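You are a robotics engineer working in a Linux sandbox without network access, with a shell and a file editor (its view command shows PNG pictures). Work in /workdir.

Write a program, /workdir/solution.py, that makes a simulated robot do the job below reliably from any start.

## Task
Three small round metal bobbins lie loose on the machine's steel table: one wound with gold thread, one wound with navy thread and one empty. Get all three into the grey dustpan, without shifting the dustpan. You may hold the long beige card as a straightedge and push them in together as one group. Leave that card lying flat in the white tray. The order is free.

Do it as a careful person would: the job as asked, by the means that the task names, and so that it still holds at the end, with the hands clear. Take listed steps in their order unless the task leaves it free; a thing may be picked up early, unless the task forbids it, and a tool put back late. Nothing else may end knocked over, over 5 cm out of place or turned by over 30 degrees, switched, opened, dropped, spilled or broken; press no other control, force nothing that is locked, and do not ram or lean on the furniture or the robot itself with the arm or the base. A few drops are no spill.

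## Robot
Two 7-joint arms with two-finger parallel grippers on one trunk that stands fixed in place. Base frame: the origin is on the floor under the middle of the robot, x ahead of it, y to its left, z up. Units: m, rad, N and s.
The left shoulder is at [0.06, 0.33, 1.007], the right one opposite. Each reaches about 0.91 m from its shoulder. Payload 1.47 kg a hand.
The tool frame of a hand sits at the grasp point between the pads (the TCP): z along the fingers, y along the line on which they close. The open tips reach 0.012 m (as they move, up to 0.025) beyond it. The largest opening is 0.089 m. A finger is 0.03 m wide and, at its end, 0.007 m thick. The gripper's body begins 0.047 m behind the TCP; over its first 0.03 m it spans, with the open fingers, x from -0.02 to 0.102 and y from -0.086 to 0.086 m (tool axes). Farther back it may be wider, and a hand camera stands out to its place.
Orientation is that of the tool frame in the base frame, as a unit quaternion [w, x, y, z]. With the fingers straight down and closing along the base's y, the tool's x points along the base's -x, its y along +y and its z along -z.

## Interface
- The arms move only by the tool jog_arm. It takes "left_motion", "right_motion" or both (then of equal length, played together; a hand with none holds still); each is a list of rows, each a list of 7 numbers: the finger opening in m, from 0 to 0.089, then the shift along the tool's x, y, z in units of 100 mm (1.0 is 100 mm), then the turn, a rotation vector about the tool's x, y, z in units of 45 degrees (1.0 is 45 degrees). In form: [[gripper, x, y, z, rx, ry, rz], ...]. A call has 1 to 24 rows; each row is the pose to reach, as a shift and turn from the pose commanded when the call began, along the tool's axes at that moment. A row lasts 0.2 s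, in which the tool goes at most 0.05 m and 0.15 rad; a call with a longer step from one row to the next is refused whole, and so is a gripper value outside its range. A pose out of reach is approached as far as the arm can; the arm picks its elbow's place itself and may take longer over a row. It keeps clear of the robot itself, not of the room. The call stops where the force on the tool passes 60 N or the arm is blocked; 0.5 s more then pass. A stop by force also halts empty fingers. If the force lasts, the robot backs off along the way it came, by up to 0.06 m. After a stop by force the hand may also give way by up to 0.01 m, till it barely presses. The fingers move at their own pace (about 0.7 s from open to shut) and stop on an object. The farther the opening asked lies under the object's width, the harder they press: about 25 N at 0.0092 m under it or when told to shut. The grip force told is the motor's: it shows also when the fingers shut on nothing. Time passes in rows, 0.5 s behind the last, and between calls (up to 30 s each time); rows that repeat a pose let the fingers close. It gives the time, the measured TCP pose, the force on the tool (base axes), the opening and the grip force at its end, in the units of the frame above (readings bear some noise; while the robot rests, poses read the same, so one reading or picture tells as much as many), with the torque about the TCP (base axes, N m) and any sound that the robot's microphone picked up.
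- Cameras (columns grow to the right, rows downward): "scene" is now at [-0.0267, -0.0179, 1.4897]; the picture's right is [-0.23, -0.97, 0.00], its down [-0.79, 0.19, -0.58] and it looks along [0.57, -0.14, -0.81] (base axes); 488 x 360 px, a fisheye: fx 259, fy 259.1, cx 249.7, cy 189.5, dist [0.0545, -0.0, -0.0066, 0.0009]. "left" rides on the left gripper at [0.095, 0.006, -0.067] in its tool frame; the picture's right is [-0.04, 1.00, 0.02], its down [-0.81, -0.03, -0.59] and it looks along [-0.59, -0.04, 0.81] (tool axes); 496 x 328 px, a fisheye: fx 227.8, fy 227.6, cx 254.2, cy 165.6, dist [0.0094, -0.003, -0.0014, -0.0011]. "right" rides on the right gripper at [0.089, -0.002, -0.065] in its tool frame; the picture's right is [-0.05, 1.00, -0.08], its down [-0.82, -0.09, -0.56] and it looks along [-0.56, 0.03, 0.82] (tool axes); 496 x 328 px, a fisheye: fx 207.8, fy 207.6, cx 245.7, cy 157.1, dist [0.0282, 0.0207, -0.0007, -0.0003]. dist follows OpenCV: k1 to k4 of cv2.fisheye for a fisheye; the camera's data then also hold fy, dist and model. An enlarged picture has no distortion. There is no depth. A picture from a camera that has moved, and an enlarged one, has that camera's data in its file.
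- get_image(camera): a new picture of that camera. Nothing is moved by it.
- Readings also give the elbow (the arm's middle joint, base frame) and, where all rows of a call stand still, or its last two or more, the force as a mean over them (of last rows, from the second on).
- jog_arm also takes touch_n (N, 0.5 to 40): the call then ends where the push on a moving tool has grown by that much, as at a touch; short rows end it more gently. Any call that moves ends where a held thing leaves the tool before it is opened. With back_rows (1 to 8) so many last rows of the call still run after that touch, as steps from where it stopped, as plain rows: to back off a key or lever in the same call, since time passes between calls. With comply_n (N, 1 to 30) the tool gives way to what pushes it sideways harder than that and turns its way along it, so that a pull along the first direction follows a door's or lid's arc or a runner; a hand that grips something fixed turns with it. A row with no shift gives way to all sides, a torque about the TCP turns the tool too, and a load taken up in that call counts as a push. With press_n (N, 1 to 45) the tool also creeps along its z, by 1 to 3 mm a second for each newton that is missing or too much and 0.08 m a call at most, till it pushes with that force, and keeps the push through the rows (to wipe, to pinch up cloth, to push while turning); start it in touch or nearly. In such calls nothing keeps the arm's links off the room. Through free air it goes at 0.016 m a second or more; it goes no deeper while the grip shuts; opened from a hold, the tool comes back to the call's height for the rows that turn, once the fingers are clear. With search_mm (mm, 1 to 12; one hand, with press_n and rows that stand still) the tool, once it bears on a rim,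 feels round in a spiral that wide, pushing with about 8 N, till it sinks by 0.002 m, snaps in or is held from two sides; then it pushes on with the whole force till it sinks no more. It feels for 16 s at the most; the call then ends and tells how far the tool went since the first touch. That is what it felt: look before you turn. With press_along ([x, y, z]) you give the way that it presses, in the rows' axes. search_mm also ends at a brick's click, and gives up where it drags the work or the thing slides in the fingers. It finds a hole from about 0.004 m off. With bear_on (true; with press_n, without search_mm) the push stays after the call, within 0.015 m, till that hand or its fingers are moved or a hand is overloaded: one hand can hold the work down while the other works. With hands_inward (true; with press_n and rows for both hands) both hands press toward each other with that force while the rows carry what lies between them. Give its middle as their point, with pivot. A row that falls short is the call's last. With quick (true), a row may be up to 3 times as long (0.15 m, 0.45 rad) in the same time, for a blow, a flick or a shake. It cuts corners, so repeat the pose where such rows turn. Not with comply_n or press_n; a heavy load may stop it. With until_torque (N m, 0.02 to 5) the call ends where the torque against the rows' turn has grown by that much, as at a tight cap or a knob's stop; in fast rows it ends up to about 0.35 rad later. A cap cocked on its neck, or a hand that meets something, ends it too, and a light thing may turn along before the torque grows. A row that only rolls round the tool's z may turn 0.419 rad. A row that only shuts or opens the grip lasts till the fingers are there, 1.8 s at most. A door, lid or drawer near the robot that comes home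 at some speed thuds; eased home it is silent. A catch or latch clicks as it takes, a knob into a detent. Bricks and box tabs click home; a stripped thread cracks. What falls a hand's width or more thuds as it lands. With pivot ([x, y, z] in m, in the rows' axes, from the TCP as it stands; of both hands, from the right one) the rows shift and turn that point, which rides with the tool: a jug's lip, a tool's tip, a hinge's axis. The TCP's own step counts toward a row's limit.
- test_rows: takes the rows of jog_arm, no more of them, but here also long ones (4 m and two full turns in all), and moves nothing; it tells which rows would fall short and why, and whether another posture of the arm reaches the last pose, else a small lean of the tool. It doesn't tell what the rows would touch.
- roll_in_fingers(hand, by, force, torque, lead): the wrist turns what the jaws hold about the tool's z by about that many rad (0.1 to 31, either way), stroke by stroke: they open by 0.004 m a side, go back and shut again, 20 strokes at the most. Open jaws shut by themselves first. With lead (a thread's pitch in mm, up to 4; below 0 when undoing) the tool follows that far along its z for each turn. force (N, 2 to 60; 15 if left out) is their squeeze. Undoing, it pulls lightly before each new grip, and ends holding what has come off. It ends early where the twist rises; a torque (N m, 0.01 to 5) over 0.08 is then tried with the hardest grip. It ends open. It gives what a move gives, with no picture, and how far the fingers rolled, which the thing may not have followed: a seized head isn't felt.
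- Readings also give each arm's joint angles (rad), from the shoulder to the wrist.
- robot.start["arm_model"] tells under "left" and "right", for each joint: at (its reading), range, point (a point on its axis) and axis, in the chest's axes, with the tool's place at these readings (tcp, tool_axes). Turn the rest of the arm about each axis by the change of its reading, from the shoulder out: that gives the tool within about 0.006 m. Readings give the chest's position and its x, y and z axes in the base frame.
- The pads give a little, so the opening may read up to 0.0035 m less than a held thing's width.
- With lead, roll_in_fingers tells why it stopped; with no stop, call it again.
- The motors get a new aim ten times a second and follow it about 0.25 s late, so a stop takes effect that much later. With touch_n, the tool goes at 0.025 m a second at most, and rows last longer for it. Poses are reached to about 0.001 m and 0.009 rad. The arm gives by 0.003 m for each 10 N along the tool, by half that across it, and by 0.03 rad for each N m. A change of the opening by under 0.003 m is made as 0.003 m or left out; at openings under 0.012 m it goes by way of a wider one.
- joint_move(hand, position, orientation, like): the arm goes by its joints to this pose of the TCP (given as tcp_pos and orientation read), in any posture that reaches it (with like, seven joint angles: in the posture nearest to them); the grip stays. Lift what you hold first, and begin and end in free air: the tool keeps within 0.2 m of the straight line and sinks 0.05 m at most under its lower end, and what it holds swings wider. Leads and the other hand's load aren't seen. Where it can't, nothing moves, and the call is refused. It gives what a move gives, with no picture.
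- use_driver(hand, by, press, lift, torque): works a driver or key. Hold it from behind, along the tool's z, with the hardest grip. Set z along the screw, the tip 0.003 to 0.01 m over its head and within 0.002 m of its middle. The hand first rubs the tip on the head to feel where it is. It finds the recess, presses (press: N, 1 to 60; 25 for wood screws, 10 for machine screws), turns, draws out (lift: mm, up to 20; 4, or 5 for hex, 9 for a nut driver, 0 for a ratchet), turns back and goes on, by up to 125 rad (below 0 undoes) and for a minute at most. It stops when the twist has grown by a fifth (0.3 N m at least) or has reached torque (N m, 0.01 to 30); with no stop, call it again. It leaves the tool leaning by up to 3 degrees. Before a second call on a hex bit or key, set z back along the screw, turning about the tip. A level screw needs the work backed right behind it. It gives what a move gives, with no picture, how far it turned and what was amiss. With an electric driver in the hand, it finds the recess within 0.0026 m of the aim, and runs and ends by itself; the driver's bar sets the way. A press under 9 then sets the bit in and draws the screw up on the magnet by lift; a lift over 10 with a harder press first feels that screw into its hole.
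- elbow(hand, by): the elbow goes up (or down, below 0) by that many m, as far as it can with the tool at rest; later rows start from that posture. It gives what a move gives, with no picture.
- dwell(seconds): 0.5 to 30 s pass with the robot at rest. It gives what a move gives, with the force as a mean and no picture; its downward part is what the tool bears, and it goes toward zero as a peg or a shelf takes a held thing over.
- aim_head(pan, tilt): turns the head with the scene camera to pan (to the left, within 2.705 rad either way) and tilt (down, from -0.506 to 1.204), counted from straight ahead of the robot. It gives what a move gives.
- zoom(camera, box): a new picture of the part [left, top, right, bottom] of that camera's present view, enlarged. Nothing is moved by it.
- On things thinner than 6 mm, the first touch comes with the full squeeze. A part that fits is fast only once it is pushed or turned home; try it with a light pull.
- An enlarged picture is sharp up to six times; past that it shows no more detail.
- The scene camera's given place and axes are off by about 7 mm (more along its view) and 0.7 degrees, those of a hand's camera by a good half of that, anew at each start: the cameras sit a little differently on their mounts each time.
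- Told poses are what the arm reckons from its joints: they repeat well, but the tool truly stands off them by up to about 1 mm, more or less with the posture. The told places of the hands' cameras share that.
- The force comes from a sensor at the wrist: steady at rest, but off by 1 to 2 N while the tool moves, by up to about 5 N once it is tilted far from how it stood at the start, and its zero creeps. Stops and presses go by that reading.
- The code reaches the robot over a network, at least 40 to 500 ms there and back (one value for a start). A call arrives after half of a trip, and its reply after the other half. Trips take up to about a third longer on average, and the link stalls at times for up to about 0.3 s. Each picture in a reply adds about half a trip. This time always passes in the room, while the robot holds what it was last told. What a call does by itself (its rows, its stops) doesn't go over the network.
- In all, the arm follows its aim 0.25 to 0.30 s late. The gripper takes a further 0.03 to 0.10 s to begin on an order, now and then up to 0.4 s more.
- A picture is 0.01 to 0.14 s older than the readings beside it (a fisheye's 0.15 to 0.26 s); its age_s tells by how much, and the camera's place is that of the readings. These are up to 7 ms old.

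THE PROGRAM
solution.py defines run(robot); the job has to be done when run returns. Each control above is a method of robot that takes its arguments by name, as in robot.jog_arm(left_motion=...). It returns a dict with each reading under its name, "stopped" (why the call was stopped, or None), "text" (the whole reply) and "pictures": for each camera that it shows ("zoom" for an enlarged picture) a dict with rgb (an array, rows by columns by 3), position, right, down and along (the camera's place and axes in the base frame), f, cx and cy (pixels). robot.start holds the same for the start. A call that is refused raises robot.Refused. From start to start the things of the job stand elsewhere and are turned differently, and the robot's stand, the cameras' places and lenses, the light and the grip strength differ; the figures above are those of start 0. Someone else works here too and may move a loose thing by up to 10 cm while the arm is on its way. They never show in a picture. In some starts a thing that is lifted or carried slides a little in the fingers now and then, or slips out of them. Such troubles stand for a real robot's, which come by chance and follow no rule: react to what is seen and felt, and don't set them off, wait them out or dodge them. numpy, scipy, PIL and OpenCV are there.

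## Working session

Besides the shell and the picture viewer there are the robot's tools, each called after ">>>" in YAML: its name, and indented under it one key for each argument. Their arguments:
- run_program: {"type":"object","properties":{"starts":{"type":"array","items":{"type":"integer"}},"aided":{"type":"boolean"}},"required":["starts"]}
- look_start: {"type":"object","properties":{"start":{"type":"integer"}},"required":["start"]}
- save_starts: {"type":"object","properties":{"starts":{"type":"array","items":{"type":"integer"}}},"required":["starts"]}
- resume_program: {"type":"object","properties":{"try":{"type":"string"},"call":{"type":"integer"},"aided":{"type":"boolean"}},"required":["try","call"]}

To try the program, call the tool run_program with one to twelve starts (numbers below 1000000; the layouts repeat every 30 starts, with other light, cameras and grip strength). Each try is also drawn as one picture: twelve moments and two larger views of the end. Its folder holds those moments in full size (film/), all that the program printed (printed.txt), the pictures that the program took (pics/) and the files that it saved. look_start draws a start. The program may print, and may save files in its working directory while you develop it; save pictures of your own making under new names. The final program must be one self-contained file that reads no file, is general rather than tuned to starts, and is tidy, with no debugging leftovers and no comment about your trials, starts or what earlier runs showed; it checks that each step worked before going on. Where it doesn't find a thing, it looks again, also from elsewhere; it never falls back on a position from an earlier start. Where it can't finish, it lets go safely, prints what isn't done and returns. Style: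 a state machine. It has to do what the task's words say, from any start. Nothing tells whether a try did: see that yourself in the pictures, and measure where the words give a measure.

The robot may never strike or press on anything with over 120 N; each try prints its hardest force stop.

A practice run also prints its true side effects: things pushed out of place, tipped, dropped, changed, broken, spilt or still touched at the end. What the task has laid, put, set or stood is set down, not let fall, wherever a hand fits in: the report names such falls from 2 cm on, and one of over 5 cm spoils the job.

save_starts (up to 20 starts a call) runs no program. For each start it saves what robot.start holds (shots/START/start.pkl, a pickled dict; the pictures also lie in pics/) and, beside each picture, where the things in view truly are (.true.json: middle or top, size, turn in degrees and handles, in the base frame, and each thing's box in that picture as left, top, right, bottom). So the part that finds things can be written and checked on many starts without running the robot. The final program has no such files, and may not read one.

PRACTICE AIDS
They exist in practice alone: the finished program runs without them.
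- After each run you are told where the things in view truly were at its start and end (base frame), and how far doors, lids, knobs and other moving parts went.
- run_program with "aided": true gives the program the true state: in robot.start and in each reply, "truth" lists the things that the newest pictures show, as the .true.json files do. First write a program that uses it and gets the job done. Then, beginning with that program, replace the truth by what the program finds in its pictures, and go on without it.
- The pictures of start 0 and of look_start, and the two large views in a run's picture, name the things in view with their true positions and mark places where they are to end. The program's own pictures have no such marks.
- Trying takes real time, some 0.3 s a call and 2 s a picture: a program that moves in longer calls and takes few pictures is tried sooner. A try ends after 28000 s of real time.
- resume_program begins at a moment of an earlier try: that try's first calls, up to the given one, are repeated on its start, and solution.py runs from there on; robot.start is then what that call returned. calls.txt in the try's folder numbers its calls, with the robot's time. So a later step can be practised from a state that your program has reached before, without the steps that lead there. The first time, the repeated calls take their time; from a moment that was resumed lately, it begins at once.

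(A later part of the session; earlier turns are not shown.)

```bash
cd /workdir/dev && cat p4_job.py
```

```text
from p3_plan import *
#CUT

# ---------------------------------------------------------------- the job

TABLE_GUESS = 0.92                                          # serves only till a finger has felt the table
HEAD_AIMS = [(-0.05, 0.81), (0.12, 0.86), (-0.2, 0.76)]
SETBACKS_ALLOWED = 10                                       # for the bobbins, and again for the card
STEPS_ALLOWED = 120


class State(Enum):
    SURVEY = auto()
    GAUGE_TABLE = auto()
    SEARCH = auto()
    PICK_BOBBIN = auto()
    PLACE_BOBBIN = auto()
    SLIDE_CARD = auto()
    TAKE_CARD = auto()
    LAY_CARD = auto()
    CHECK_CARD = auto()
    PULL_CARD_OFF_RIM = auto()
    LET_GO = auto()
    END = auto()


class Job:
    """The state machine: each state is the method of its name, and returns the next state."""

    def __init__(self, robot):
        self.robot = robot
        self.arms = {hand: Arm(robot, hand) for hand in ("right", "left")}
        self.left = self.arms["left"]
        self.bench = self.panorama = None
        self.table = None                   # its height, as felt
        self.edge_point = None              # a point of its front edge, as felt
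        self.scene_shift = np.zeros(3)      # brings the head camera in line with the hand cameras
        self.landmark = None                # a thing's place, by a hand camera, that the head camera saw elsewhere
        self.aim = 0
        self.spoilt = []                    # places and headings at which a grip on a bobbin has failed
        self.load = None                    # what the picking state hands on to the placing state
        self.part = "bobbins"
        self.setbacks = {"bobbins": 0, "card": 0}
        self.card_stowed = False

    def run(self):
        state = State.SURVEY
        for step in range(STEPS_ALLOWED):
            if state is State.END:
                break
            if DEBUG: print(f'\n{state.name} @{max(a.reading["time_s"] for a in self.arms.values())}', end=' ')
            try:
                state = getattr(self, state.name.lower())()
            except Setback as setback:
                print(f"{state.name}: {setback}")
                self.setbacks[self.part] += 1
                state = State.LET_GO if sum(self.setbacks.values()) <= 2 * SETBACKS_ALLOWED else State.END
        self.finish()

    def finish(self):
        try:
            self.let_go()
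            self.clear_hands()
        except Setback as setback:
            print(f"The hands may not be clear: {setback}")
        stowed = len(self.bench.bobbins) - len(self.bench.loose_bobbins()) if self.bench else 0
        if stowed < 3:
            print(f"Not done: only {stowed} of the 3 bobbins were seen in the dustpan.")
        if not self.card_stowed:
            print("Not done: the card wasn't seen lying flat in the tray.")
        if stowed == 3 and self.card_stowed:
            print("Done: the three bobbins are in the dustpan and the card lies flat in the tray.")

    # ---- moving and looking

    def travel(self, arm, pose):
        """Takes a hand to a pose in free air, by way of its rest if the direct way isn't clear."""
        for other in self.arms.values():
            if other is not arm:
                self.park(other)
        self.rise(arm)
        if clearance(hulls(arm.sweep(pose)), self.bench.furniture()) < 0:
            self.park(arm)
        arm.travel(pose)

    def rise(self, arm):
        height = (self.table or TABLE_GUESS) + SAFE_HEIGHT
        if arm.pose.position[2] < height - 0.015:
            backed = arm.pose.backed(0.045)
            arm.jog([backed, backed.at_height(max(height, backed.position[2]))], step=0.025)

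    def park(self, arm):
        if distance(arm.pose.position, arm.rest.position) > 0.02:
            self.rise(arm)
            arm.travel(arm.rest)

    def clear_hands(self):
        for arm in self.arms.values():
            self.park(arm)

    def take_panorama(self):
        pan, tilt = HEAD_AIMS[self.aim % len(HEAD_AIMS)]
        self.robot.aim_head(pan=pan, tilt=tilt)
        wide = View.of(self.robot.get_image(camera="scene")["pictures"]["scene"])
        boxes = [wide.box_round(wide.position + at_height([middle, 0] + 0.25 * circle(4), 1.0) @ wide.axes)
                 for middle in (-0.645, -0.215, 0.215, 0.645)]
        return stitch([View.of(self.robot.zoom(camera="scene", box=box)["pictures"]["zoom"]) for box in boxes])

    def read_panorama(self):
        view, table = replace(self.panorama, position=self.panorama.position + self.scene_shift), self.table or TABLE_GUESS
        bench = Bench(table, find_edge(view, table), find_pan(view, table), find_tray(view, table))
        if not (bench.edge and bench.pan and bench.tray):
            self.aim += 1
            raise Setback("the head camera doesn't show the table's edge, the dustpan and the tray")
        bench.card = find_card(view, table, bench.region())
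        bench.add_bobbins(view)
        if self.landmark is not None:
            errors = [self.landmark - xy for xy in (*bench.bobbins, *(card.xy for card, _ in bench.card_obstacles()))]
            error = min(errors, key=np.linalg.norm, default=np.ones(2))
            if np.linalg.norm(error) < 0.04:
                self.align(bench, error)
            self.landmark = None
        self.bench = self.align(bench, np.zeros(2))

    def align(self, bench, error):
        """Shifts all that the head camera saw by its error, but keeps the table's edge where it was felt."""
        self.scene_shift[:2] += error
        bench.bobbins = tuple(xy + error for xy in bench.bobbins)
        for thing in filter(None, (bench.edge, bench.pan, bench.tray, bench.card)):
            thing.xy = thing.xy + error
        if self.edge_point is not None:
            bench.edge.xy = bench.edge.world([bench.edge.local(self.edge_point)[0], 0])
        return bench

    def agrees(self, seen, expected):
        """Whether a hand camera sees a thing where it is expected. If not, the next survey settles why."""
        if DEBUG: print('agree', ((seen-expected)*1000).round(1), end=' ')
        if distance(seen, expected) > 0.01:
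            self.landmark = seen
            return False
        self.align(self.bench, seen - expected)
        return True

    def study(self, arm, point, length, radius, find, first=(), calibrate=True):
        """The thing that find(view) makes out from close by near a point, or None. The first time, a hand looks
        from three sides, which tells its camera's error."""
        calibrated, sightings, misses = arm.camera_error is not None or not calibrate, [], 0
        for pose in [*(first if calibrated else ()), *self.bench.viewpoints(arm, point, length)]:
            self.travel(arm, pose)
            view = arm.look(point, radius)
            thing = find(view)
            if thing and calibrated:
                return thing
            if thing:
                sightings.append((arm.pose.axes, view.position, at_height(thing.xy, point[2])))
            if len(sightings) == 3:
                return replace(thing, xy=arm.calibrate(sightings))
            misses += not thing
            if misses > 1 + len(sightings):
                break
        return None

    def study_bobbin(self, arm, xy, first=()):
        floor = self.bench.floor(xy)

        def find(view):
            seen = [place for score, place in find_bobbins(view, floor, Thing(xy, 0.0, (0.09, 0.09))) if score > 4.5]
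            return Thing(min(seen, key=lambda place: distance(place, xy))) if seen else None

        bobbin = self.study(arm, at_height(xy, floor + BOBBIN_HEIGHT), 0.11, 0.07, find, first)
        if bobbin is None:
            raise Setback("the bobbin isn't where it was seen")
        return bobbin.xy

    def study_card(self, arm, flat=True):
        level, region = self.table + (0 if flat else TRAY_HEIGHT / 2), Thing(self.bench.card.xy, 0.0, (0.34, 0.34))

        def find(view):
            card = find_card(view, level, region)
            return whole(card) if flat else card

        card = self.study(arm, at_height(region.xy, level + CARD_THICKNESS / 2), 0.17, 0.15, find, calibrate=flat)
        if card is None:
            raise Setback("the card isn't where it was seen")
        return card

    def study_tray(self):
        """Measures the tray from above, and returns the view."""
        tray = self.bench.tray
        middle = at_height(tray.xy, self.table + TRAY_FLOOR)
        for turn in (0, 0.7, -0.7):
            axes = rot_z(wrap(tray.yaw + 0.7, np.pi) - 0.7 + np.pi + turn) @ rot_y(0.2) @ DOWN
            pose = Pose(middle, axes, self.left.pose.opening).backed(0.22)
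            if self.left.reaches([pose]):
                self.travel(self.left, pose)
                view = self.left.look(middle + TRAY_HEIGHT * UP, 0.17)
                seen = find_tray_from_above(view, self.table, tray)
                if seen:
                    self.bench.tray = seen
                    return view
        raise Setback("the tray isn't where it was seen")

    # ---- states

    def survey(self):
        self.clear_hands()
        self.panorama = self.take_panorama()
        self.read_panorama()
        return self.next_step() if self.table else State.GAUGE_TABLE

    def next_step(self):
        bench = self.bench
        if self.setbacks["bobbins"] < SETBACKS_ALLOWED and (bench.loose_bobbins() or len(bench.bobbins) < 3):
            self.part = "bobbins"
            return State.PICK_BOBBIN if bench.loose_bobbins() else State.SEARCH
        if self.setbacks["card"] < SETBACKS_ALLOWED:
            self.part = "card"
            on_table = bench.card and bench.tray.gap(bench.card.outline()).min() > -0.012
            return State.SLIDE_CARD if on_table else State.CHECK_CARD
        return State.END

    def gauge_table(self):
        arm = self.arms["right"]
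        options = [[Pose.standing(spot, TABLE_GUESS + height, rot_z(-np.pi / 2) @ DOWN, 0.02)
                    for height in (0.1, 0.035, -0.04)] for spot in self.bench.bare_spots()]
        poses = cheapest(enumerate(options), arm.reaches)
        if poses is None:
            raise Setback("no bare spot of the table is in reach")
        self.travel(arm, poses[0])
        arm.jog([poses[0]] * 2 + [poses[1]])
        if not arm.feel(poses[2]):
            raise Setback("the fingers didn't meet the table")
        self.table = arm.pose.tip_height()
        if DEBUG: print('table', round(self.table,4), end=' ')
        self.rise(arm)
        self.read_panorama()
        return self.next_step()

    def search(self):
        """Looks over the table with the hands for what the head camera doesn't show."""
        bench = self.bench
        self.aim += 1
        stations = [bench.pan.xy, *bench.edge.world([(0.13, y) for y in (-0.5, -0.3, -0.1, 0.08, 0.26)])]
        for xy in stations:
            arm, point = self.arms["left" if xy[1] > 0 else "right"], at_height(xy, self.table)
            for pose in bench.viewpoints(arm, point, 0.2)[:1]:
                self.travel(arm, pose)
                view = arm.look(point, 0.17)
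                bench.card = bench.card or find_card(view, self.table, bench.region())
                bench.add_bobbins(view)
            if bench.card if self.part == "card" else bench.loose_bobbins() or len(bench.bobbins) == 3:
                return self.next_step()
        self.setbacks[self.part] += 2
        raise Setback("the card isn't to be seen" if self.part == "card" else "a bobbin isn't to be seen")

    def pick_bobbin(self):
        bench = self.bench
        for xy in sorted(bench.loose_bobbins(), key=lambda place: distance(place, bench.pan.xy)):
            job = bench.bobbin_job(self.arms, xy, [yaw for place, yaw in self.spoilt if distance(place, xy) < 0.008])
            if job:
                break
        else:
            self.spoilt.clear()
            raise Setback("no hand gets at the bobbin")
        arm, (above, grip), spots = job
        if arm.camera_error is None:
            return State.PICK_BOBBIN if self.agrees(self.study_bobbin(arm, xy), xy) else State.SURVEY
        seen = self.study_bobbin(arm, xy, [above])
        if not self.agrees(seen, xy):
            return State.SURVEY
        if np.abs(arm.pose.axes - above.axes).max() > 0.05:
            self.travel(arm, above)
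        grip = grip.shifted(at_height(seen - xy, 0.0))
        self.spoilt.append((seen, heading(grip.axes[:, 0])))
        arm.jog([above, grip.backed(0.045)], step=0.02)
        touched = arm.feel(grip, grip.shifted(-0.008 * UP))
        if DEBUG: print('tip', round((arm.pose.tip_height()-self.table)*1000,1), end=' ')
        if not touched or arm.pose.tip_height() > bench.floor(seen) + 0.0075:
            raise Setback("the fingers didn't get down beside the bobbin")
        arm.jog([grip.shifted((arm.pose.tip_height() - grip.tip_height() + 0.003) * UP)])
        if not 0.007 < arm.shut() < 0.032:
            raise Setback("the fingers didn't shut on the bobbin")
        if DEBUG: print('width', arm.pose.opening, arm.reading[arm.hand+'_ft_force'], end=' ')
        self.spoilt.pop()
        self.load = arm, seen, [[way + seen - xy for way in ways] for ways in spots]
        return State.PLACE_BOBBIN

    def place_bobbin(self):
        arm, xy, spots = self.load
        path = self.bench.bobbin_carry(arm, arm.joints, arm.pose, xy, spots)
        if path is None:
            raise Setback("there is no free way to the dustpan")
        arm.jog([arm.pose.shifted(0.006 * UP), *path], step=0.026)
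        if arm.pose.opening < 0.007:
            raise Setback("the bobbin has left the fingers")
        if not arm.feel(path[-1].shifted((self.table - 0.003 - path[-1].tip_height()) * UP)):
            raise Setback("the bobbin didn't come to rest on anything")
        if DEBUG: print('set', round((arm.pose.tip_height()-self.table)*1000,1), end=' ')
        arm.open(0.032, RELEASE_OPENING)
        return State.SURVEY

    def slide_card(self):
        bench = self.bench
        self.study_tray()
        berth = bench.card_berth(self.left)
        if berth and (self.edge_point is None or distance(self.edge_point, berth.xy) > 0.13):
            self.feel_edge(berth.xy)
            berth = bench.card_berth(self.left)
        if berth is None:
            raise Setback("there is no room for the card at the table's edge")
        arm = next((arm for arm in (self.left, self.arms["right"]) if bench.card_slide(arm, berth)), None)
        if arm is None:
            raise Setback("no hand can slide the card to the table's edge")
        tray, card = replace(bench.tray), self.study_card(arm)
        if not self.agrees(card.xy, bench.card.xy):
            return State.SURVEY
        bench.tray, bench.card = tray, card
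        poses = bench.card_slide(arm, berth)
        if poses is None:
            raise Setback("there is no free way for the card to the table's edge")
        self.drag(arm, poses, 0.004, 7.0)
        bench.card = berth
        return State.TAKE_CARD

    def drag(self, arm, poses, slack, force):
        """Lays the fingertips on the card, which may lie higher by slack, and draws it through the poses."""
        above, first = poses[:2]
        self.travel(arm, above)
        arm.jog([above, first.backed(0.07), first.backed(slack + 0.008)], step=0.025)
        if not arm.feel(first.backed(-0.006)) or arm.pose.tip_height() > first.tip_height() + slack:
            raise Setback("the fingers didn't come down on the card")
        if DEBUG: print('tip', round((arm.pose.tip_height()-self.table)*1000,1), end=' ')
        if DEBUG: arm.look(at_height(self.bench.card.xy,self.table),0.13)
        poses = [pose.at_height(arm.pose.position[2]) for pose in poses[1:]]
        arm.jog(poses[:1] * 3 + poses, step=0.008, turn=0.06, press_n=force)
        arm.jog([arm.pose.backed(0.012)], step=0.004)

    def feel_edge(self, near):
        arm, edge = self.left, self.bench.edge
        poses = self.bench.edge_probe(arm, near)
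        if poses is None:
            raise Setback("the table's edge is out of reach")
        above, outside, inside = poses
        inward = rot_z(edge.yaw)[:, 0]
        self.travel(arm, above)
        arm.jog([above] * 2 + [outside.backed(0.025)], step=0.025)
        if arm.feel(outside, step=0.005) or not arm.feel(inside.shifted(0.02 * inward)):
            raise Setback("the table's edge isn't where it was seen")
        self.edge_point = (arm.pose.backed(-0.02).position + 0.015 * inward)[:2]
        if DEBUG: print('edge', (edge.local(self.edge_point)*1000).round(1), end=' ')
        self.align(self.bench, np.zeros(2))
        arm.jog([outside], step=0.015)

    def take_card(self):
        arm, bench = self.left, self.bench
        if arm.camera_error is None:
            self.study_card(arm)
        self.study_tray()
        card = bench.card = self.study_card(arm)
        if DEBUG: print('at', (bench.edge.local(card.xy)*1000).round(1), round(np.degrees(card.yaw-bench.edge.yaw),1), card, bench.tray, end=' ')
        if not bench.can_stow(arm, card):
            raise Setback("the card doesn't overhang the edge as it should")
        above, before, grip = bench.face_grip(card)
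        self.travel(arm, above)
        arm.jog([above] * 2 + [before], step=0.025, turn=0.1)
        if arm.feel(grip, step=0.004):
            raise Setback("the fingers met something on their way round the card")
        if not 0.001 < arm.shut() < 0.007:
            raise Setback("the fingers didn't shut on the card")
        self.load = card, grip
        return State.LAY_CARD

    def lay_card(self):
        arm = self.left
        carry, standing, release = self.bench.card_carry(*self.load)
        arm.jog(carry[:1], step=0.004)
        arm.jog(carry[1:], step=0.025, turn=0.1)
        if DEBUG: self.robot.get_image(camera='left')
        if arm.pose.opening < 0.001:
            raise Setback("the card has left the fingers")
        touched = arm.feel(standing.shifted(0.002 * UP), step=0.004)
        if DEBUG: print('down', touched, ((arm.pose.position-standing.position)*1000).round(1), end=' ')
        arm.open(0.013, 0.02, 0.027, 0.034, 0.041, 0.048, 0.055)
        arm.jog(release, step=0.005, turn=0.04)
        return State.SURVEY

    def check_card(self):
        bench = self.bench
        view = self.study_tray()
        card = find_card(view, self.table + TRAY_FLOOR, replace(bench.tray, size=(0.4, 0.4)))
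        if card is None:
            return State.PULL_CARD_OFF_RIM if bench.card else State.SEARCH
        if DEBUG: print('gap', bench.tray.gap(card.outline()).max().round(4), end=' ')
        self.card_stowed = whole(card) and bench.tray.gap(card.outline()).max() < 0.002 - TRAY_WALL
        bench.card = bench.card or card
        return State.END if self.card_stowed else State.PULL_CARD_OFF_RIM

    def pull_card_off_rim(self):
        bench = self.bench
        bench.card = self.study_card(self.left, flat=False)
        if DEBUG: print(bench.card, end=' ')
        poses = bench.card_pull(self.left)
        if poses is None:
            raise Setback("the fingers can't get at the card on the tray's rim")
        self.setbacks["card"] += 1
        self.drag(self.left, poses, 0.05, 4.0)
        return State.SURVEY

    def let_go(self):
        """Sets down what a hand still holds."""
        for arm in self.arms.values():
            if arm.holding:
                if arm.pose.opening > 0.001:
                    arm.feel(arm.pose.at_height(self.table))
                arm.open(arm.pose.opening + 0.01, RELEASE_OPENING)
        return State.SURVEY


def run(robot):
    Job(robot).run()
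#CUT
```

```bash
cd /workdir/dev && cat p1_vision.py; cat build.py; cat t2.py; cat m.py
```

```text
from p0_base import *
#CUT

# ---------------------------------------------------------------- finding things

BOBBIN_RADIUS, BOBBIN_HEIGHT = 0.0127, 0.011
CARD_THICKNESS = 0.003
TRAY_SIZE, TRAY_HEIGHT, TRAY_FLOOR, TRAY_WALL = np.array([0.211, 0.249]), 0.038, 0.0035, 0.0058
PAN_SIZE, PAN_HEIGHT, PAN_FLOOR = (0.216, 0.245), 0.05, 0.005
PAN_BED = Thing(np.array([-0.026, 0.0]), 0.0, (0.143, 0.202)) #DEV


class Wireframe:
    """Points on a thing's edges, each with the direction in which the picture should get darker."""

    def __init__(self, edges):
        """edges: (start, end, kind). A "step" is darker to the right of start -> end, a "line" to either side.
        "outer" and "inner" are the top edges of a light wall; where its face shows, the face's foot counts."""
        share = np.linspace(0.04, 0.96, 16)[:, None]
        self.edges = [(np.array(a, float), np.array(b, float), kind) for a, b, kind in edges]
        self.points = np.vstack([a + share * (b - a) for a, b, _ in self.edges])
        normals = np.repeat([np.cross(b - a, UP) for a, b, _ in self.edges], len(share), 0)
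        self.normals = normals / np.linalg.norm(normals, axis=1, keepdims=True)
        self.kinds = np.repeat([kind for _, _, kind in self.edges], len(share))

    def match(self, view, image, table, poses, reach):
        """How well, up to 1, the image shows the edges for each pose (x, y, yaw, x scale, y scale)."""
        x, y, yaw, sx, sy = np.atleast_2d(poses).T[..., None]

        def turned(a, b):
            return np.stack([a * np.cos(yaw) - b * np.sin(yaw), a * np.sin(yaw) + b * np.cos(yaw)], -1)

        xy = np.stack([x, y], -1) + turned(sx * self.points[:, 0], sy * self.points[:, 1])
        normals = turned(*self.normals.T[:2])
        outside = ((view.position[:2] - xy) * normals).sum(-1) > 0
        foot, crease = (self.kinds == "outer") & outside, (self.kinds == "inner") & ~outside
        z = table + np.select([foot, crease], [0, TRAY_FLOOR], self.points[:, 2])
        normals *= (reach + 0.003 * crease)[..., None]
        left, middle, right = (view.sample(image, at_height(xy + side * normals, z)) for side in (-1, 0, 1))
        step = np.select([crease, self.kinds == "inner", self.kinds == "line"],
                         [4 * (np.minimum(left, right) - middle), 2 * (right - left), np.abs(left - right)],
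                         left - right)
        return (step / (np.abs(step) + 0.12)).mean(-1)

    def guesses(self, view, table, lines, anchors):
        """Poses that lay one of the anchor edges along one of the picture's straight lines."""
        poses = []
        for start, end, _ in (self.edges[k] for k in anchors):
            length = distance(start, end)
            for a, b in view.points(lines, table + start[2])[..., :2]:
                spare = length - distance(a, b)
                if not -0.03 < spare < length - 0.07 or not 0.25 < a[0] < 0.95:
                    continue
                for way in ((b - a) / distance(a, b), (a - b) / distance(a, b)):
                    yaw = heading(way) - heading(end - start)
                    origin = (a + b) / 2 - (rot_z(yaw) @ (start + end) / 2)[:2]
                    slides = np.arange(-abs(spare) / 2 - 0.005, abs(spare) / 2 + 0.006, 0.005)
                    poses += [[*(origin + slide * way), yaw, 1, 1] for slide in slides]
        return np.array(poses[:30000]).reshape(-1, 5)

    def scan(self, view, image, table, pose, span, scales):
        """The best of the poses that are shifted by up to span from the given one and have one of the scales."""
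        shifts = grid(*[np.arange(-span, span + 1e-6, 0.003)] * 2).reshape(-1, 2)
        poses = np.vstack([np.c_[pose[:2] + shifts, np.tile([pose[2], k, k], (len(shifts), 1))] for k in scales])
        return poses[np.argmax(self.match(view, image, table, poses, 0.003))]

    def refine(self, view, image, table, pose, scalings=(), reaches=(0.003, 0.002, 0.0012)):
        """The best pose near the given one, and its match; scalings are the ways its size may change."""
        moves = np.vstack([np.diag([1, 1, 8, 0, 0])[:3], *[[0, 0, 0, *s] for s in scalings]])
        pose = np.array(pose, float)
        for reach in reaches:
            fit = minimize(lambda k: -self.match(view, image, table, pose + k @ moves * reach, reach)[0],
                           np.zeros(len(moves)), method="Nelder-Mead",
                           options={"initial_simplex": np.eye(len(moves) + 1, len(moves)), "xatol": 0.08,
                                    "fatol": 1e-3, "maxfev": 250})
            pose = pose + fit.x @ moves * reach
        return pose, -fit.fun


def rectangle(size, z, kind):
    corners = at_height(np.array([[1, -1], [1, 1], [-1, 1], [-1, -1]]) * np.asarray(size) / 2, z)
    return [(corners[k], corners[(k + 1) % 4], kind) for k in range(4)]


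CARD_FRAME = Wireframe(rectangle((1, 1), CARD_THICKNESS / 2, "step"))
TRAY_INSIDE = rectangle(TRAY_SIZE - 2 * TRAY_WALL, TRAY_HEIGHT, "inner")
TRAY_SHAPE = Wireframe(rectangle(TRAY_SIZE, TRAY_HEIGHT, "outer"))
TRAY_FROM_AFAR = Wireframe(rectangle(TRAY_SIZE, TRAY_HEIGHT, "step") + TRAY_SHAPE.edges + TRAY_INSIDE)
TRAY_FROM_ABOVE = Wireframe(rectangle(TRAY_SIZE, TRAY_HEIGHT, "line") + TRAY_INSIDE)
PAN_FRAME = Wireframe([
    ((0.066, -0.115, 0.005), (0.066, 0.115, 0.005), "step"),      # the floor meets the dark lip
    ((0.108, 0.118, 0.0), (0.108, -0.118, 0.0), "step"),          # the lip meets the table
    ((-0.105, 0.12, 0.048), (-0.105, -0.12, 0.048), "line"),     # back wall
    ((-0.055, 0.122, 0.048), (0.098, 0.122, 0.007), "line"),     # side walls
    ((-0.055, -0.122, 0.048), (0.098, -0.122, 0.007), "line")])


def straight_lines(tone):
    found = cv2.createLineSegmentDetector().detect(np.clip((tone - 3.0) * 95, 0, 255).astype(np.uint8))[0]
    lines = np.zeros((0, 2, 2)) if found is None else found.reshape(-1, 2, 2)
    return lines[distance(lines[:, 0], lines[:, 1]) > 40]


def patch(view, image, thing, xs, ys, z):
    return view.sample(image, at_height(thing.world(grid(np.linspace(*xs, 9), np.linspace(*ys, 9))), z))


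def search(view, tone, table, frame, anchors, fit):
    """The best (thing, score) that fit(pose) makes of the frame's likeliest poses in the whole view."""
    poses = frame.guesses(view, table, straight_lines(tone), anchors)
    results = [(None, 0.0)]
    if len(poses):
        poses = poses[np.argsort(-frame.match(view, tone, table, poses, 0.005))]
    while len(poses) and len(results) < 8:
        results.append(fit(poses[0]))
        poses = poses[(distance(poses, poses[0]) > 0.015) | (np.abs(wrap(poses[:, 2] - poses[0, 2], np.pi)) > 0.3)]
    return max(results, key=lambda result: result[1])


def find_pan(view, table):
    """The dustpan, its x toward the mouth, or None: an even light floor behind an even dark lip."""
    tone = view.tone(0.8)

    def fit(pose):
        pose, match = PAN_FRAME.refine(view, tone, table, PAN_FRAME.scan(view, tone, table, pose, 0.009, [1]))
        pan = Thing(pose[:2], wrap(pose[2]), PAN_SIZE)
        floor = patch(view, tone, pan, (-0.04, 0.055), (-0.08, 0.08), table + PAN_FLOOR)
        lip = patch(view, tone, pan, (0.073, 0.1), (-0.1, 0.1), table + 0.003)
        contrast = np.percentile(floor, 25) - np.percentile(lip, 85)
        return pan, match + min(contrast, 0.3) - max(contrast - 1.0, 0.0)

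    pan, score = search(view, tone, table, PAN_FRAME, [0], fit)
    if DEBUG: print('pan', round(score,2), end=' ')
    return pan if score > 0.62 else None


def tray_fits(view, tone, table, rough, frame):
    """The frame's best pose and match near a rough place of the tray, lengthwise and crosswise."""
    for yaw in (rough.yaw, rough.yaw + np.pi / 2):
        pose = frame.scan(view, tone, table, np.array([*rough.xy, yaw]), 0.045, np.arange(0.92, 1.09, 0.02))
        pose, match = frame.refine(view, tone, table, pose, [(6, 0), (0, 6)])
        yield pose, match - abs(pose[3] - pose[4])


def tray_at(pose):
    return Thing(pose[:2], wrap(pose[2], np.pi), TRAY_SIZE * pose[3:])


def find_tray(view, table):
    """The tray, its y along its length, or None: a light box with darker ground all round it."""
    tone = view.tone(0.8)

    def contrast(pose):
        return np.mean([TRAY_SHAPE.match(view, tone, table, pose, reach) for reach in (0.01, 0.016, 0.022, 0.028)])

    def fit(pose):
        pose, match = TRAY_FROM_AFAR.refine(view, tone, table, pose, [(6, 6)])
        return tray_at(pose), match + contrast(pose)

    rough = search(view, tone, table, TRAY_FROM_AFAR, [0, 1], fit)[0]
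    if rough is None:
        return None
    fits = [(pose, match + contrast(pose)) for pose, match in tray_fits(view, tone, table, rough, TRAY_FROM_AFAR)]
    pose, score = max(fits, key=lambda result: result[1])
    if DEBUG: print('tray', np.round(sorted(r[1] for r in fits),2), end=' ')
    return tray_at(pose) if score > 0.75 else None


def find_tray_from_above(view, table, rough):
    """The tray as a view into it shows it near its rough place, or None."""
    pose, match = max(tray_fits(view, view.tone(0.8), table, rough, TRAY_FROM_ABOVE), key=lambda result: result[1])
    if DEBUG: print('above', round(match,2), end=' ')
    return tray_at(pose) if match > 0.48 else None


def find_edge(view, table):
    """The table's front edge as a frame on it whose x points inward: the farthest of the long lines there."""
    xs, ys = np.arange(0.28, 0.64, 0.001), np.arange(-0.6, 0.35, 0.008)
    tone, slopes = view.tone(0.7), np.arange(-0.3, 0.3, 0.0025)
    image = view.sample(tone, at_height(grid(np.arange(0.08, 0.84, 0.001), ys), table))
    step = np.roll(image, -2, 0) - np.roll(image, 2, 0)
    step = step / (np.abs(step) + 0.06)
    rows = np.rint((xs[None, :, None] - 0.08 - slopes[:, None, None] * ys) / 0.001).astype(int)
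    support = step[rows, np.arange(len(ys))].mean(-1)
    best = np.argmax((support ** 2).sum(1))
    support = support[best]
    strongest = np.argmax(np.abs(support))
    if DEBUG: print('edge', [(int(k-strongest),round(float(support[k]),2)) for k in range(1,len(xs)-1) if abs(support[k])>0.15 and abs(support[k])==np.abs(support[max(k-4,0):k+5]).max()], end=' ')
    peaks = np.flatnonzero((support == ndimage.maximum_filter1d(support, 9)) & (support > max(0.35, 0.55 * support.max())))
    peaks = peaks[np.abs(peaks - strongest) < 60]
    return Thing(np.array([xs[peaks.max()], 0.0]), float(np.arctan(slopes[best]))) if len(peaks) else None


def find_card(view, z, region):
    """The card lying on the level z within the region, its y along its length, or None."""
    cell = 0.0015
    places = region.world(grid(*[np.arange(-s / 2, s / 2, cell) for s in region.size]))
    points = at_height(places, z + CARD_THICKNESS / 2)
    shown = view.shows(points)
    if not shown.any():
        return None
    logs = np.log(cv2.GaussianBlur(view.rgb, (0, 0), 0.8) + 12)
    colours = np.dstack([logs[..., 0] - logs[..., 1], logs[..., 1] - logs[..., 2], 0.15 * logs.mean(-1)])
    seen = view.sample(colours, points)
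    grey = np.median(seen[shown & (seen[..., 2] >= np.percentile(seen[shown][:, 2], 30))], 0)
    tint = seen - grey
    beige = np.clip(np.minimum(2 * tint[..., 0], tint[..., 1]), 0, 0.25) * shown
    seed = np.unravel_index(np.argmax(cv2.blur(beige, (35, 35))), beige.shape)
    own = np.median(seen[distance(places, places[seed]) < 0.02], 0)
    contrast = np.linalg.norm((own - grey)[:2])
    likeness = 1 - np.minimum(np.linalg.norm(colours - own, axis=-1) / max(contrast, 0.06), 1)
    mask = ndimage.binary_fill_holes(ndimage.binary_closing((view.sample(likeness, points) > 0.5) & shown))
    mask = cv2.morphologyEx(mask.astype(np.uint8), cv2.MORPH_OPEN, cv2.getStructuringElement(cv2.MORPH_ELLIPSE, (17, 17)))
    labels = ndimage.label(mask)[0]
    if not labels[seed]:
        return None
    inside = places[labels == labels[seed]]
    middle, (a, b), degrees = cv2.minAreaRect((inside * 1000).astype(np.float32))
    pose = [*np.array(middle) / 1000, np.radians(degrees + 90 * (a > b)), min(a, b) / 1000, max(a, b) / 1000]
    pose = CARD_FRAME.refine(view, 0.15 * likeness, z, pose, [(1, 0), (0, 1)], (0.002, 0.001))[0]
    filled = len(inside) * cell ** 2 / (pose[3] * pose[4])
    if DEBUG: print('card', np.round([contrast,filled],2), end=' ')
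    if 0.035 < pose[3] < 0.1 and 0.12 < pose[4] < 0.28 and filled > 0.7:
        return Thing(pose[:2], wrap(pose[2], np.pi), pose[3:])
    return None


def whole(card):
    """The card if it shows in its full shape, as it does when it lies flat and nothing hides it; else None."""
    return card if card and 0.052 < card.size[0] < 0.08 and 0.17 < card.size[1] < 0.232 else None


def find_bobbins(view, z, region):
    """Bobbins standing on the level z, the clearest first, as (score, xy): a dark hole in an even disc."""
    cell = 0.001
    places = region.world(grid(*[np.arange(-s / 2, s / 2, cell) for s in region.size]))
    tone, top = view.tone(0.5), z + BOBBIN_HEIGHT
    image = view.sample(tone, at_height(places, top))
    hollow = cv2.GaussianBlur(image, (0, 0), 4) - cv2.GaussianBlur(image, (0, 0), 1.5)
    spots = places[(hollow == cv2.dilate(hollow, np.ones((9, 9)))) & (hollow > 0.06)]
    radii = np.array([0.0006, 0.0014, 0.0052, 0.007, 0.009])
    near = grid(*[np.linspace(-0.004, 0.004, 17)] * 2)
    found = []
    for spot in spots[view.shows(at_height(spots, top), 10)]:
        rings = view.sample(tone, at_height(spot + radii[:, None, None] * circle(16), top))
        hole, disc = rings[:2].mean(), rings[2:]
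        score = (np.median(disc) - hole) / (0.025 + disc.std())
        if score > 3:
            weight = np.maximum((np.median(disc) + hole) / 2 - view.sample(tone, at_height(spot + near, top)), 1e-9)
            found.append((float(score), spot + (weight[..., None] * near).sum((0, 1)) / weight.sum()))
    found.sort(key=lambda item: -item[0])
    return [item for k, item in enumerate(found) if all(distance(item[1], xy) > 0.02 for _, xy in found[:k])]
#CUT
DEBUG=False
import sys,re
parts=[open('/workdir/dev/p0_base.py').read().rstrip('\n')+'\n']
for n in ('p1_vision','p2_motion','p3_plan','p4_job'):
    parts.append(open(f'/workdir/dev/{n}.py').read().split('#CUT\n')[1].strip('\n')+'\n')
s='\n\n'.join(parts)
s=''.join(l for l in s.splitlines(True) if '#DEV' not in l)
if 'debug' in sys.argv:
    s=''.join(l for l in s.splitlines(True) if not re.search(r"if DEBUG: print\('(pan|tray|card|edge', \[)",l))
    s+='\nDEBUG=True\nnp.set_printoptions(precision=4,suppress=True,linewidth=200)\n'
    for a in sys.argv[2:]: s+=open(a).read()
else: s=''.join(l for l in s.splitlines(True) if 'if DEBUG' not in l)
open('/workdir/solution.py','w').write(s); print(len(s.splitlines()),'lines')
from data import *
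from p3_plan import *
import time,sys,types
np.set_printoptions(precision=3,suppress=True,linewidth=200)
EDGE={}
import os
if os.path.exists('edges.pkl'): EDGE=pickle.load(open('edges.pkl','rb'))
else:
    for s,P,T,z in sets():
        v=pano(P); e=find_edge(v,z); c=find_card(v,z,Thing(np.array([0.6,-0.05]),0,(0.52,1.1)))
        B=np.array([T[k]['centre'][:2] for k in T if 'bobbin' in k]); b=B[np.argmin(B[:,0])]
        F=np.array([xy for _,xy in find_bobbins(v,z,Thing(b,0,(.08,.08)))[:1]])
        d=b-F[0]; e.xy=e.xy+d; EDGE[s]=(e,T,z)
    pickle.dump(EDGE,open('edges.pkl','wb'))
def mk(s):
    e,T,z=EDGE[s]; d,_=load(s%30); rob=types.SimpleNamespace(start=d)
    th=lambda t:Thing(np.array(t['centre'][:2]),wrap(np.radians(t['yaw']),np.pi),np.array(t['size'][:2]))
    t=T['dustpan_top']; pan=Thing(np.array(t['top'][:2]),np.radians(t['yaw'])).part([0.026,0],PAN_SIZE)
    return Bench(z,e,pan,th(T['issue tray']),th(T['fly pattern']),tuple(np.array(T[k]['centre'][:2]) for k in T if 'bobbin' in k)),Arm(rob,'left'),Arm(rob,'right')
def one(s):
    b,L,R=mk(s); o=f'{s} '; t0=time.time()
    for xy in sorted(b.bobbins,key=lambda xy:distance(xy,b.pan.world([.1,0]))):
        g=b.bobbin_grip(R,xy); a=R
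        if g is None: a=L; g=b.bobbin_grip(L,xy); o+='L'
        if g is None: o+='NOGRIP '; continue
        c=b.bobbin_carry(a,a.posture(g[1]),g[1],xy,b.pan_spots() if a is R else [[p[None]] for p in b.bare_spots()])
        o+=f"[lean {np.degrees(np.arcsin(g[1].axes[2,0])):.0f} cl {clearance(g[1].hull(),b.fixtures()+b.bobbin_obstacles(xy))*1000:.0f} h {c and round((max(p.tip_height() for p in c)-b.table)*1000)}] "
        b.bobbins=tuple(q for q in b.bobbins if q is not xy)+((b.pan_spots()[0][0][-1]),)
    o+=f'{time.time()-t0:.1f}s '; t0=time.time()
    be=b.card_berth(L)
    if be is None: return o+'NOBERTH'
    o+=f'berth {be.xy} room {b.room(be.outline()).min():.3f} {time.time()-t0:.1f}s '; t0=time.time()
    o+=' '.join(str((p:=b.card_slide(a,be)) and len(p)) for a in (L,R))+f' probe {b.edge_probe(L,be.xy) is not None} views {len(b.viewpoints(L,at_height(b.card.xy,b.table),0.17))} {time.time()-t0:.1f}s'
    return o
if __name__=='__main__':
    from multiprocessing import Pool
    for o in Pool(4).imap(one,[int(a) for a in sys.argv[1:]] or list(EDGE)): print(o,flush=True)
import sys,glob; from common import *
ims=[]
for a in sys.argv[3:]:
    r,ns=a.split(':')
    for n in ns.split(','):
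        ims.append(cv2.imread(glob.glob(f'/workdir/runs/{r}*/pics/{int(n):03d}_*.png')[0])[...,::-1])
mont(ims,int(sys.argv[1]),'/workdir/dev/a.png',float(sys.argv[2]))
```

```bash
cd /workdir/runs && ls; cat 009_start63/printed.txt | cut -c1-330 | tail -40; tail -60 009_start63/calls.txt | cut -c1-260
```

```text
002_start1
004_start0
005_start0
006_start30
006_start31
006_start32
006_start33
006_start34
006_start35
006_start36
006_start37
006_start38
006_start39
006_start40
006_start41
007_start42
007_start43
007_start44
007_start46
007_start47
007_start48
007_start49
007_start50
007_start51
007_start53
007_start54
007_start57
008_start60
008_start64
009_start60
009_start61
009_start62
009_start63
009_start65
009_start68
009_start70
009_start74
009_start76
009_start83
009_start87
009_start88
LET_GO @212.1 
SURVEY @212.1 SURVEY: the left hand fell short of its aim

LET_GO @213.0 
SURVEY @213.0 SURVEY: the left hand fell short of its aim

LET_GO @214.0 
SURVEY @214.0 SURVEY: the left hand fell short of its aim

LET_GO @214.9 
SURVEY @214.9 SURVEY: the left hand fell short of its aim

LET_GO @215.9 
SURVEY @215.9 SURVEY: the left hand fell short of its aim

LET_GO @216.9 
SURVEY @216.9 SURVEY: the left hand fell short of its aim

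LET_GO @217.9 
SURVEY @217.9 SURVEY: the left hand fell short of its aim

LET_GO @218.8 
SURVEY @218.8 SURVEY: the left hand fell short of its aim

LET_GO @219.8 
SURVEY @219.8 SURVEY: the left hand fell short of its aim

LET_GO @220.7 
SURVEY @220.7 SURVEY: the left hand fell short of its aim

LET_GO @221.7 
SURVEY @221.7 SURVEY: the left hand fell short of its aim

LET_GO @222.6 
SURVEY @222.6 SURVEY: the left hand fell short of its aim

LET_GO @223.6 
SURVEY @223.6 SURVEY: the left hand fell short of its aim
The hands may not be clear: the left hand fell short of its aim
Not done: the card wasn't seen lying flat in the tray.
65 121.7 s jog_arm
66 126.6 s jog_arm
67 129.8 s jog_arm
68 131.4 s jog_arm
69 132.9 s jog_arm
70 137.9 s joint_move
71 139.1 s aim_head
72 139.3 s get_image
73 139.6 s zoom
74 139.9 s zoom
75 140.2 s zoom
76 140.5 s zoom
77 146.7 s joint_move
78 146.9 s zoom
79 151.7 s joint_move
80 153.6 s jog_arm
81 155.6 s jog_arm
82 159.2 s jog_arm
83 160.5 s jog_arm
84 163.4 s jog_arm
85 166.9 s joint_move
86 167.1 s zoom
87 170.6 s joint_move
88 170.8 s zoom
89 176.6 s joint_move
90 176.8 s zoom
91 183.9 s joint_move
92 185.9 s jog_arm
93 187.9 s jog_arm
94 188.3 s zoom
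95 192.1 s jog_arm
96 193.4 s jog_arm
97 195.0 s jog_arm
98 198.6 s joint_move
99 198.8 s zoom
100 200.8 s joint_move
101 201.2 s zoom
102 203.5 s joint_move
103 205.2 s jog_arm
104 206.2 s jog_arm
105 207.2 s jog_arm
106 208.1 s jog_arm
107 209.2 s jog_arm
108 210.2 s jog_arm
109 211.1 s jog_arm
110 212.1 s jog_arm
111 213.0 s jog_arm
112 214.0 s jog_arm
113 214.9 s jog_arm
114 215.9 s jog_arm
115 216.9 s jog_arm
116 217.9 s jog_arm
117 218.8 s jog_arm
118 219.8 s jog_arm
119 220.7 s jog_arm
120 221.7 s jog_arm
121 222.6 s jog_arm
122 223.6 s jog_arm
123 224.5 s jog_arm
124 225.5 s jog_arm
```

```bash
cd /workdir/runs && cat 009_start88/printed.txt | cut -c1-300 | head -40; ls 009_start88 009_start88/film
```

```text
SURVEY @0.0 (48, 545, -69) (41, 509, -206) (12, 642, -246) (6, 583, -687) 
GAUGE_TABLE @5.6 table 0.916 (49, 549, -70) (40, 513, -207) (13, 647, -248) (6, 587, -692) 
PICK_BOBBIN @20.7 calib right [ 654.9 -239.9   -2.4   -0.1   -1.3] [ 0.4  0.1 -0.2  0.3 -0.2 -0.3]
agree [7.5 8.5] 
SURVEY @36.3 (49, 549, -70) (40, 513, -207) (13, 647, -248) (6, 587, -692) 
PICK_BOBBIN @39.1 agree [ 1.  -0.2] PICK_BOBBIN: the right hand fell short of its aim

LET_GO @50.6 
SURVEY @50.6 SURVEY: the right hand fell short of its aim

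LET_GO @52.4 
SURVEY @52.4 SURVEY: the right hand fell short of its aim

LET_GO @54.1 
SURVEY @54.1 (46, 558, -62) (41, 522, -199) (12, 655, -240) (6, 595, -684) 
PICK_BOBBIN @59.0 agree [-1.1  1. ] tip 0.1 width 0.0251 [0.1, 0.3, 0.4] 
PLACE_BOBBIN @74.9 set 9.1 
SURVEY @81.8 (45, 556, -60) (41, 520, -198) (25, 599, -436) (6, 595, -683) 
PICK_BOBBIN @84.9 agree [ 1.1 -0.4] tip 0.0 width 0.0257 [0.0, 0.2, 0.5] 
PLACE_BOBBIN @102.3 set 4.9 
SURVEY @108.9 (48, 492, -439) (48, 558, -61) (26, 600, -437) (6, 596, -683) 
PICK_BOBBIN @114.7 agree [3.3 0. ] tip -0.0 width 0.0251 [-0.3, 0.3, 0.3] 
PLACE_BOBBIN @132.7 set 4.5 
SURVEY @140.7 (47, 495, -439) (42, 554, -436) (26, 604, -437) (6, 600, -683) 
SLIDE_CARD @146.5 above 0.68 edge [  -3.1 -151. ] agree [-5.7  1.8] tip 3.0 
TAKE_CARD @194.5 calib left [ 433.6 -156.9    1.     3.6    0.3] [-0.4 -0.2  0.4 -0.3 -0.   0.5]
above 0.67 at [  19.4 -157.9] 30.1 Thing(xy=array([ 0.4344, -0.1565]), yaw=np.float64(0.4999740179447536), size=array([0.0628, 0.2064])) Thing(xy=array([0.5267, 0.2183]), yaw=np.float64(-0.1435903940897847), size=array([0.2213, 0.2564])) TAKE_CARD: joint_move was refused: it found no way there; noth

LET_GO @218.1 
SURVEY @218.1 (47, 489, -437) (43, 548, -434) (26, 598, -435) (7, 594, -681) 
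SLIDE_CARD @221.4 above 0.68 agree [ 0.7 -0.3] tip 4.1 
TAKE_CARD @243.3 above 0.68 at [  17.3 -149.1] 30.0 Thing(xy=array([ 0.4325, -0.1499]), yaw=np.float64(0.49850610572038834), size=array([0.0626, 0.2057])) Thing(xy=array([0.5265, 0.217 ]), yaw=np.float64(-0.14684776962034474), size=array([0.2207, 0.256 ])) TAKE_CARD: joint_move was refused: it found

LET_GO @250.2 
SURVEY @250.2 (47, 490, -438) (42, 549, -434) (27, 599, -435) (6, 594, -682) 
SLIDE_CARD @253.4 above 0.68 agree [-0.6 -0.4] tip 4.0 
TAKE_CARD @275.6 above 0.68 at [  17.8 -146.5] 30.5 Thing(xy=array([ 0.4331, -0.1473]), yaw=np.float64(0.5079124478758565), size=array([0.0631, 0.2064])) Thing(xy=array([0.5274, 0.2186]), yaw=np.float64(-0.14370337568995706), size=array([0.2214, 0.2557])) TAKE_CARD: joint_move was refused: it found 

LET_GO @283.1 
009_start88:
calls.txt
film
film.png
pics
printed.txt
solution.py

009_start88/film:
00_0s.png
01_34s.png
02_59s.png
03_86s.png
04_125s.png
05_148s.png
06_212s.png
07_255s.png
08_322s.png
09_425s.png
10_460s.png
11_494s.png
```

View /workdir/runs/009_start88/film.png

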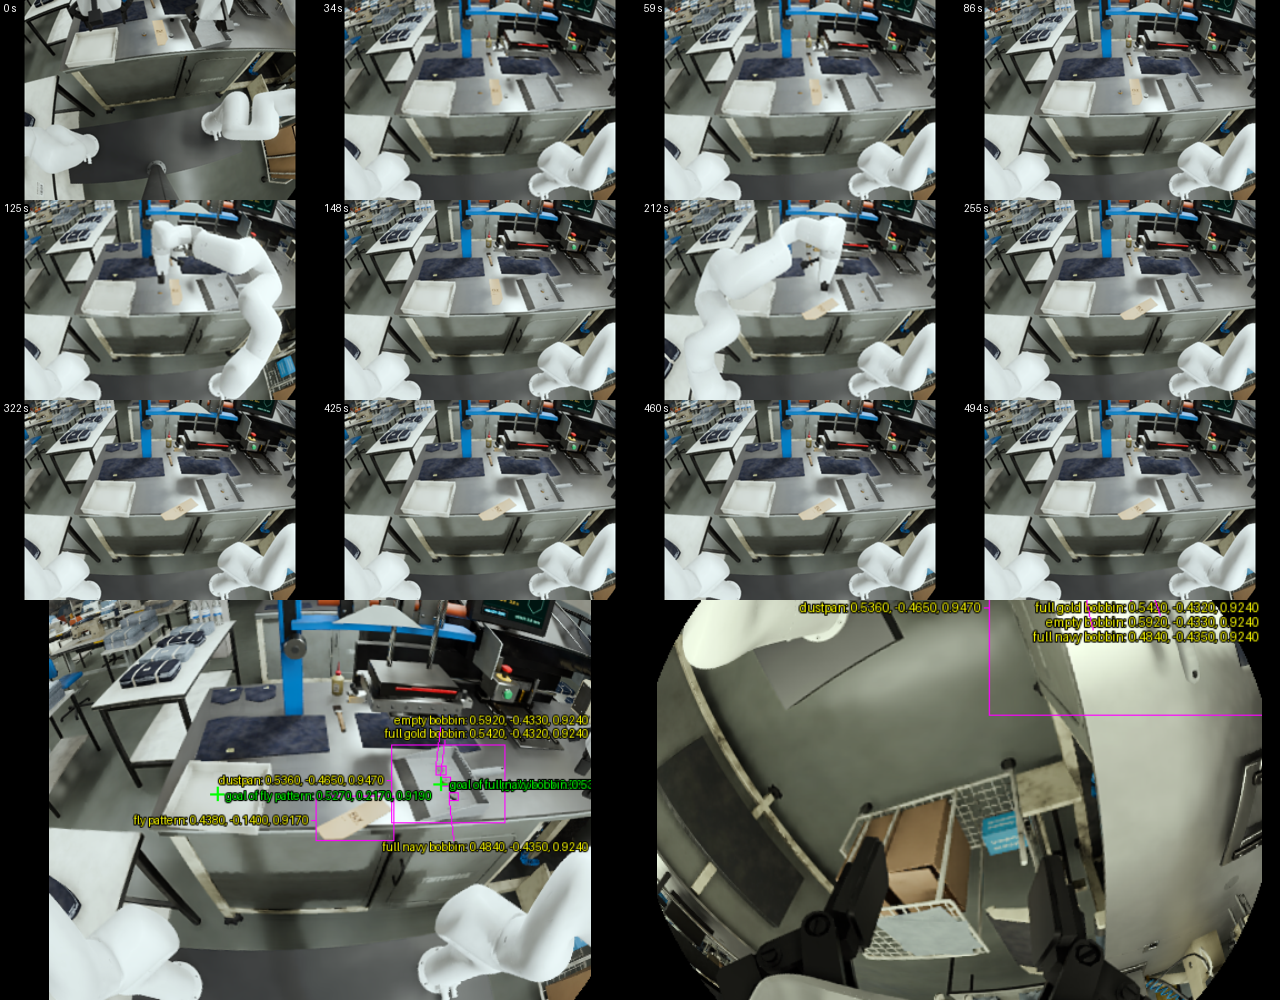

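```bash
cd /workdir/runs && head -50 009_start88/calls.txt | tr '\n' ';'; ls 009_start88/pics | head -60 | tr '\n' ' '; head -30 009_start63/printed.txt | cut -c1-400
```

```text
1 2.9 s joint_move;2 5.6 s joint_move;3 7.0 s aim_head;4 7.0 s get_image;5 7.1 s zoom;6 7.2 s zoom;7 7.3 s zoom;8 7.4 s zoom;9 13.2 s joint_move;10 14.6 s jog_arm;11 18.4 s jog_arm;12 20.7 s jog_arm;13 25.0 s joint_move;14 25.1 s zoom;15 28.3 s joint_move;16 28.3 s zoom;17 33.7 s joint_move;18 36.3 s joint_move;19 36.4 s zoom;20 39.1 s joint_move;21 40.2 s aim_head;22 40.2 s get_image;23 40.3 s zoom;24 40.4 s zoom;25 40.5 s zoom;26 40.6 s zoom;27 49.2 s joint_move;28 49.2 s zoom;29 50.6 s jog_arm;30 52.4 s jog_arm;31 54.1 s jog_arm;32 59.0 s joint_move;33 60.0 s aim_head;34 60.1 s get_image;35 60.2 s zoom;36 60.3 s zoom;37 60.4 s zoom;38 60.5 s zoom;39 66.1 s joint_move;40 66.1 s zoom;41 68.4 s jog_arm;42 72.5 s jog_arm;43 73.3 s jog_arm;44 74.9 s jog_arm;45 78.8 s jog_arm;46 80.4 s jog_arm;47 81.8 s jog_arm;48 83.2 s jog_arm;49 84.9 s joint_move;50 86.0 s aim_head;000_left.json 000_left.png 000_right.json 000_right.png 000_scene.json 000_scene.png 005_scene.json 005_scene.png 006_zoom.json 006_zoom.png 007_zoom.json 007_zoom.png 008_zoom.json 008_zoom.png 009_zoom.json 009_zoom.png 018_zoom.json 018_zoom.png 020_zoom.json 020_zoom.png 024_zoom.json 024_zoom.png 028_scene.json 028_scene.png 029_zoom.json 029_zoom.png 030_zoom.json 030_zoom.png 031_zoom.json 031_zoom.png 032_zoom.json 032_zoom.png 035_zoom.json 035_zoom.png 042_scene.json 042_scene.png 043_zoom.json 043_zoom.png 044_zoom.json 044_zoom.png 045_zoom.json 045_zoom.png 046_zoom.json 046_zoom.png 049_zoom.json 049_zoom.png 063_scene.json 063_scene.png 064_zoom.json 064_zoom.png 065_zoom.json 065_zoom.png 066_zoom.json 066_zoom.png 067_zoom.json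 067_zoom.png 070_zoom.json 070_zoom.png 084_scene.json 084_scene.png 
SURVEY @0.0 (43, 557, -169) (37, 642, 5) (32, 667, -102) (6, 587, -609) (4, 379, -252) 
GAUGE_TABLE @5.9 table 0.9308 (43, 546, -166) (36, 629, 5) (32, 654, -100) (6, 576, -598) (4, 350, -235) 
PICK_BOBBIN @21.8 calib right [ 535.9 -161.    -0.9    0.1   -0.5] [ 0.1 -0.1  0.   0.1 -0.1 -0. ]
agree [-10.8   5.5] 
SURVEY @35.8 (45, 546, -166) (35, 629, 5) (29, 654, -100) (6, 576, -598) (4, 359, -240) 
PICK_BOBBIN @39.2 agree [-0.1 -0.9] tip 0.0 width 0.0252 [-0.1, -0.1, 0.4] 
PLACE_BOBBIN @56.9 set 4.9 
SURVEY @66.2 (33, 619, 9) (30, 643, -96) (24, 530, -320) (5, 565, -593) (5, 361, -243) (4, 340, -230) 
PICK_BOBBIN @70.8 agree [-2.7 -1.3] tip 0.3 width 0.0252 [0.2, -0.1, 0.2] 
PLACE_BOBBIN @89.4 set 4.7 
SURVEY @98.3 (36, 616, 8) (24, 528, -321) (15, 640, -341) (5, 564, -595) (5, 354, -242) 
PICK_BOBBIN @101.9 agree [ 1.9 -2.4] tip 0.4 width 0.0252 [0.1, 0.2, 0.2] 
PLACE_BOBBIN @121.7 set 4.8 
SURVEY @131.4 (24, 530, -324) (20, 589, -337) (13, 642, -343) (6, 566, -598) (4, 347, -239) 
SLIDE_CARD @137.9 above 0.71 edge [   3.9 -120.1] calib left [470.7 -66.2   4.5  -1.4   1.6] [ 0.  -0.1  0.1  0.1 -0.1 -0. ]
agree [2.  2.3] tip 2.9 
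TAKE_CARD @193.4 above 0.71 at [ 19.2 -82.1] 29.4 Thing(xy=array([ 0.4473, -0.0817]), yaw=np.float64(0.4031491069043418), size=array([0.0613, 0.2017])) Thing(xy=array([0.5871, 0.1762]), yaw=np.float64(0.07878059514813951), size=array([0.2204, 0.2551])) TAKE_CARD: the left hand fell short of its aim

LET_GO @205.2 
SURVEY @205.2 SURVEY: the left hand fell short of its aim

LET_GO @206.2 
SURVEY @206.2 SURVEY: the left hand fell short of its aim

LET_GO @207.2 
SURVEY @207.2 SURVEY: the left hand fell short of its aim

LET_GO @208.1 
SURVEY @208.1 SURVEY: the left hand fell short of its aim
```

```bash
cd /workdir && cp solution.py dev/solution_dbg_backup.py && cat > solution.py <<'E'
import numpy as np, cv2
def run(robot):
    s=robot.start
    print(s['text'][:1500])
    p=robot.get_image(camera='scene')['pictures']['scene']
    cv2.imwrite('v1.png',p['rgb'][...,::-1])
    p=robot.zoom(camera='scene',box=[200,0,440,180])['pictures']['zoom']
    cv2.imwrite('v2.png',p['rgb'][...,::-1])
E
cat runs/009_start88/pics/035_zoom.json; echo; cat runs/009_start88/pics/049_zoom.json
```

```text
{"position": [0.6553, -0.3336, 1.0952], "right": [-0.9944, -0.0596, -0.0875], "down": [-0.0975, 0.8383, 0.5364], "along": [0.0414, 0.5419, -0.8395], "f": 640.4, "cx": 211.1, "cy": 334.0, "age_s": 0.191}
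{"position": [0.5946, -0.1358, 1.0812], "right": [0.8391, 0.5343, -0.1021], "down": [0.4541, -0.5847, 0.6723], "along": [0.2995, -0.6106, -0.7332], "f": 644.3, "cx": 202.6, "cy": 350.5, "age_s": 0.179}
```

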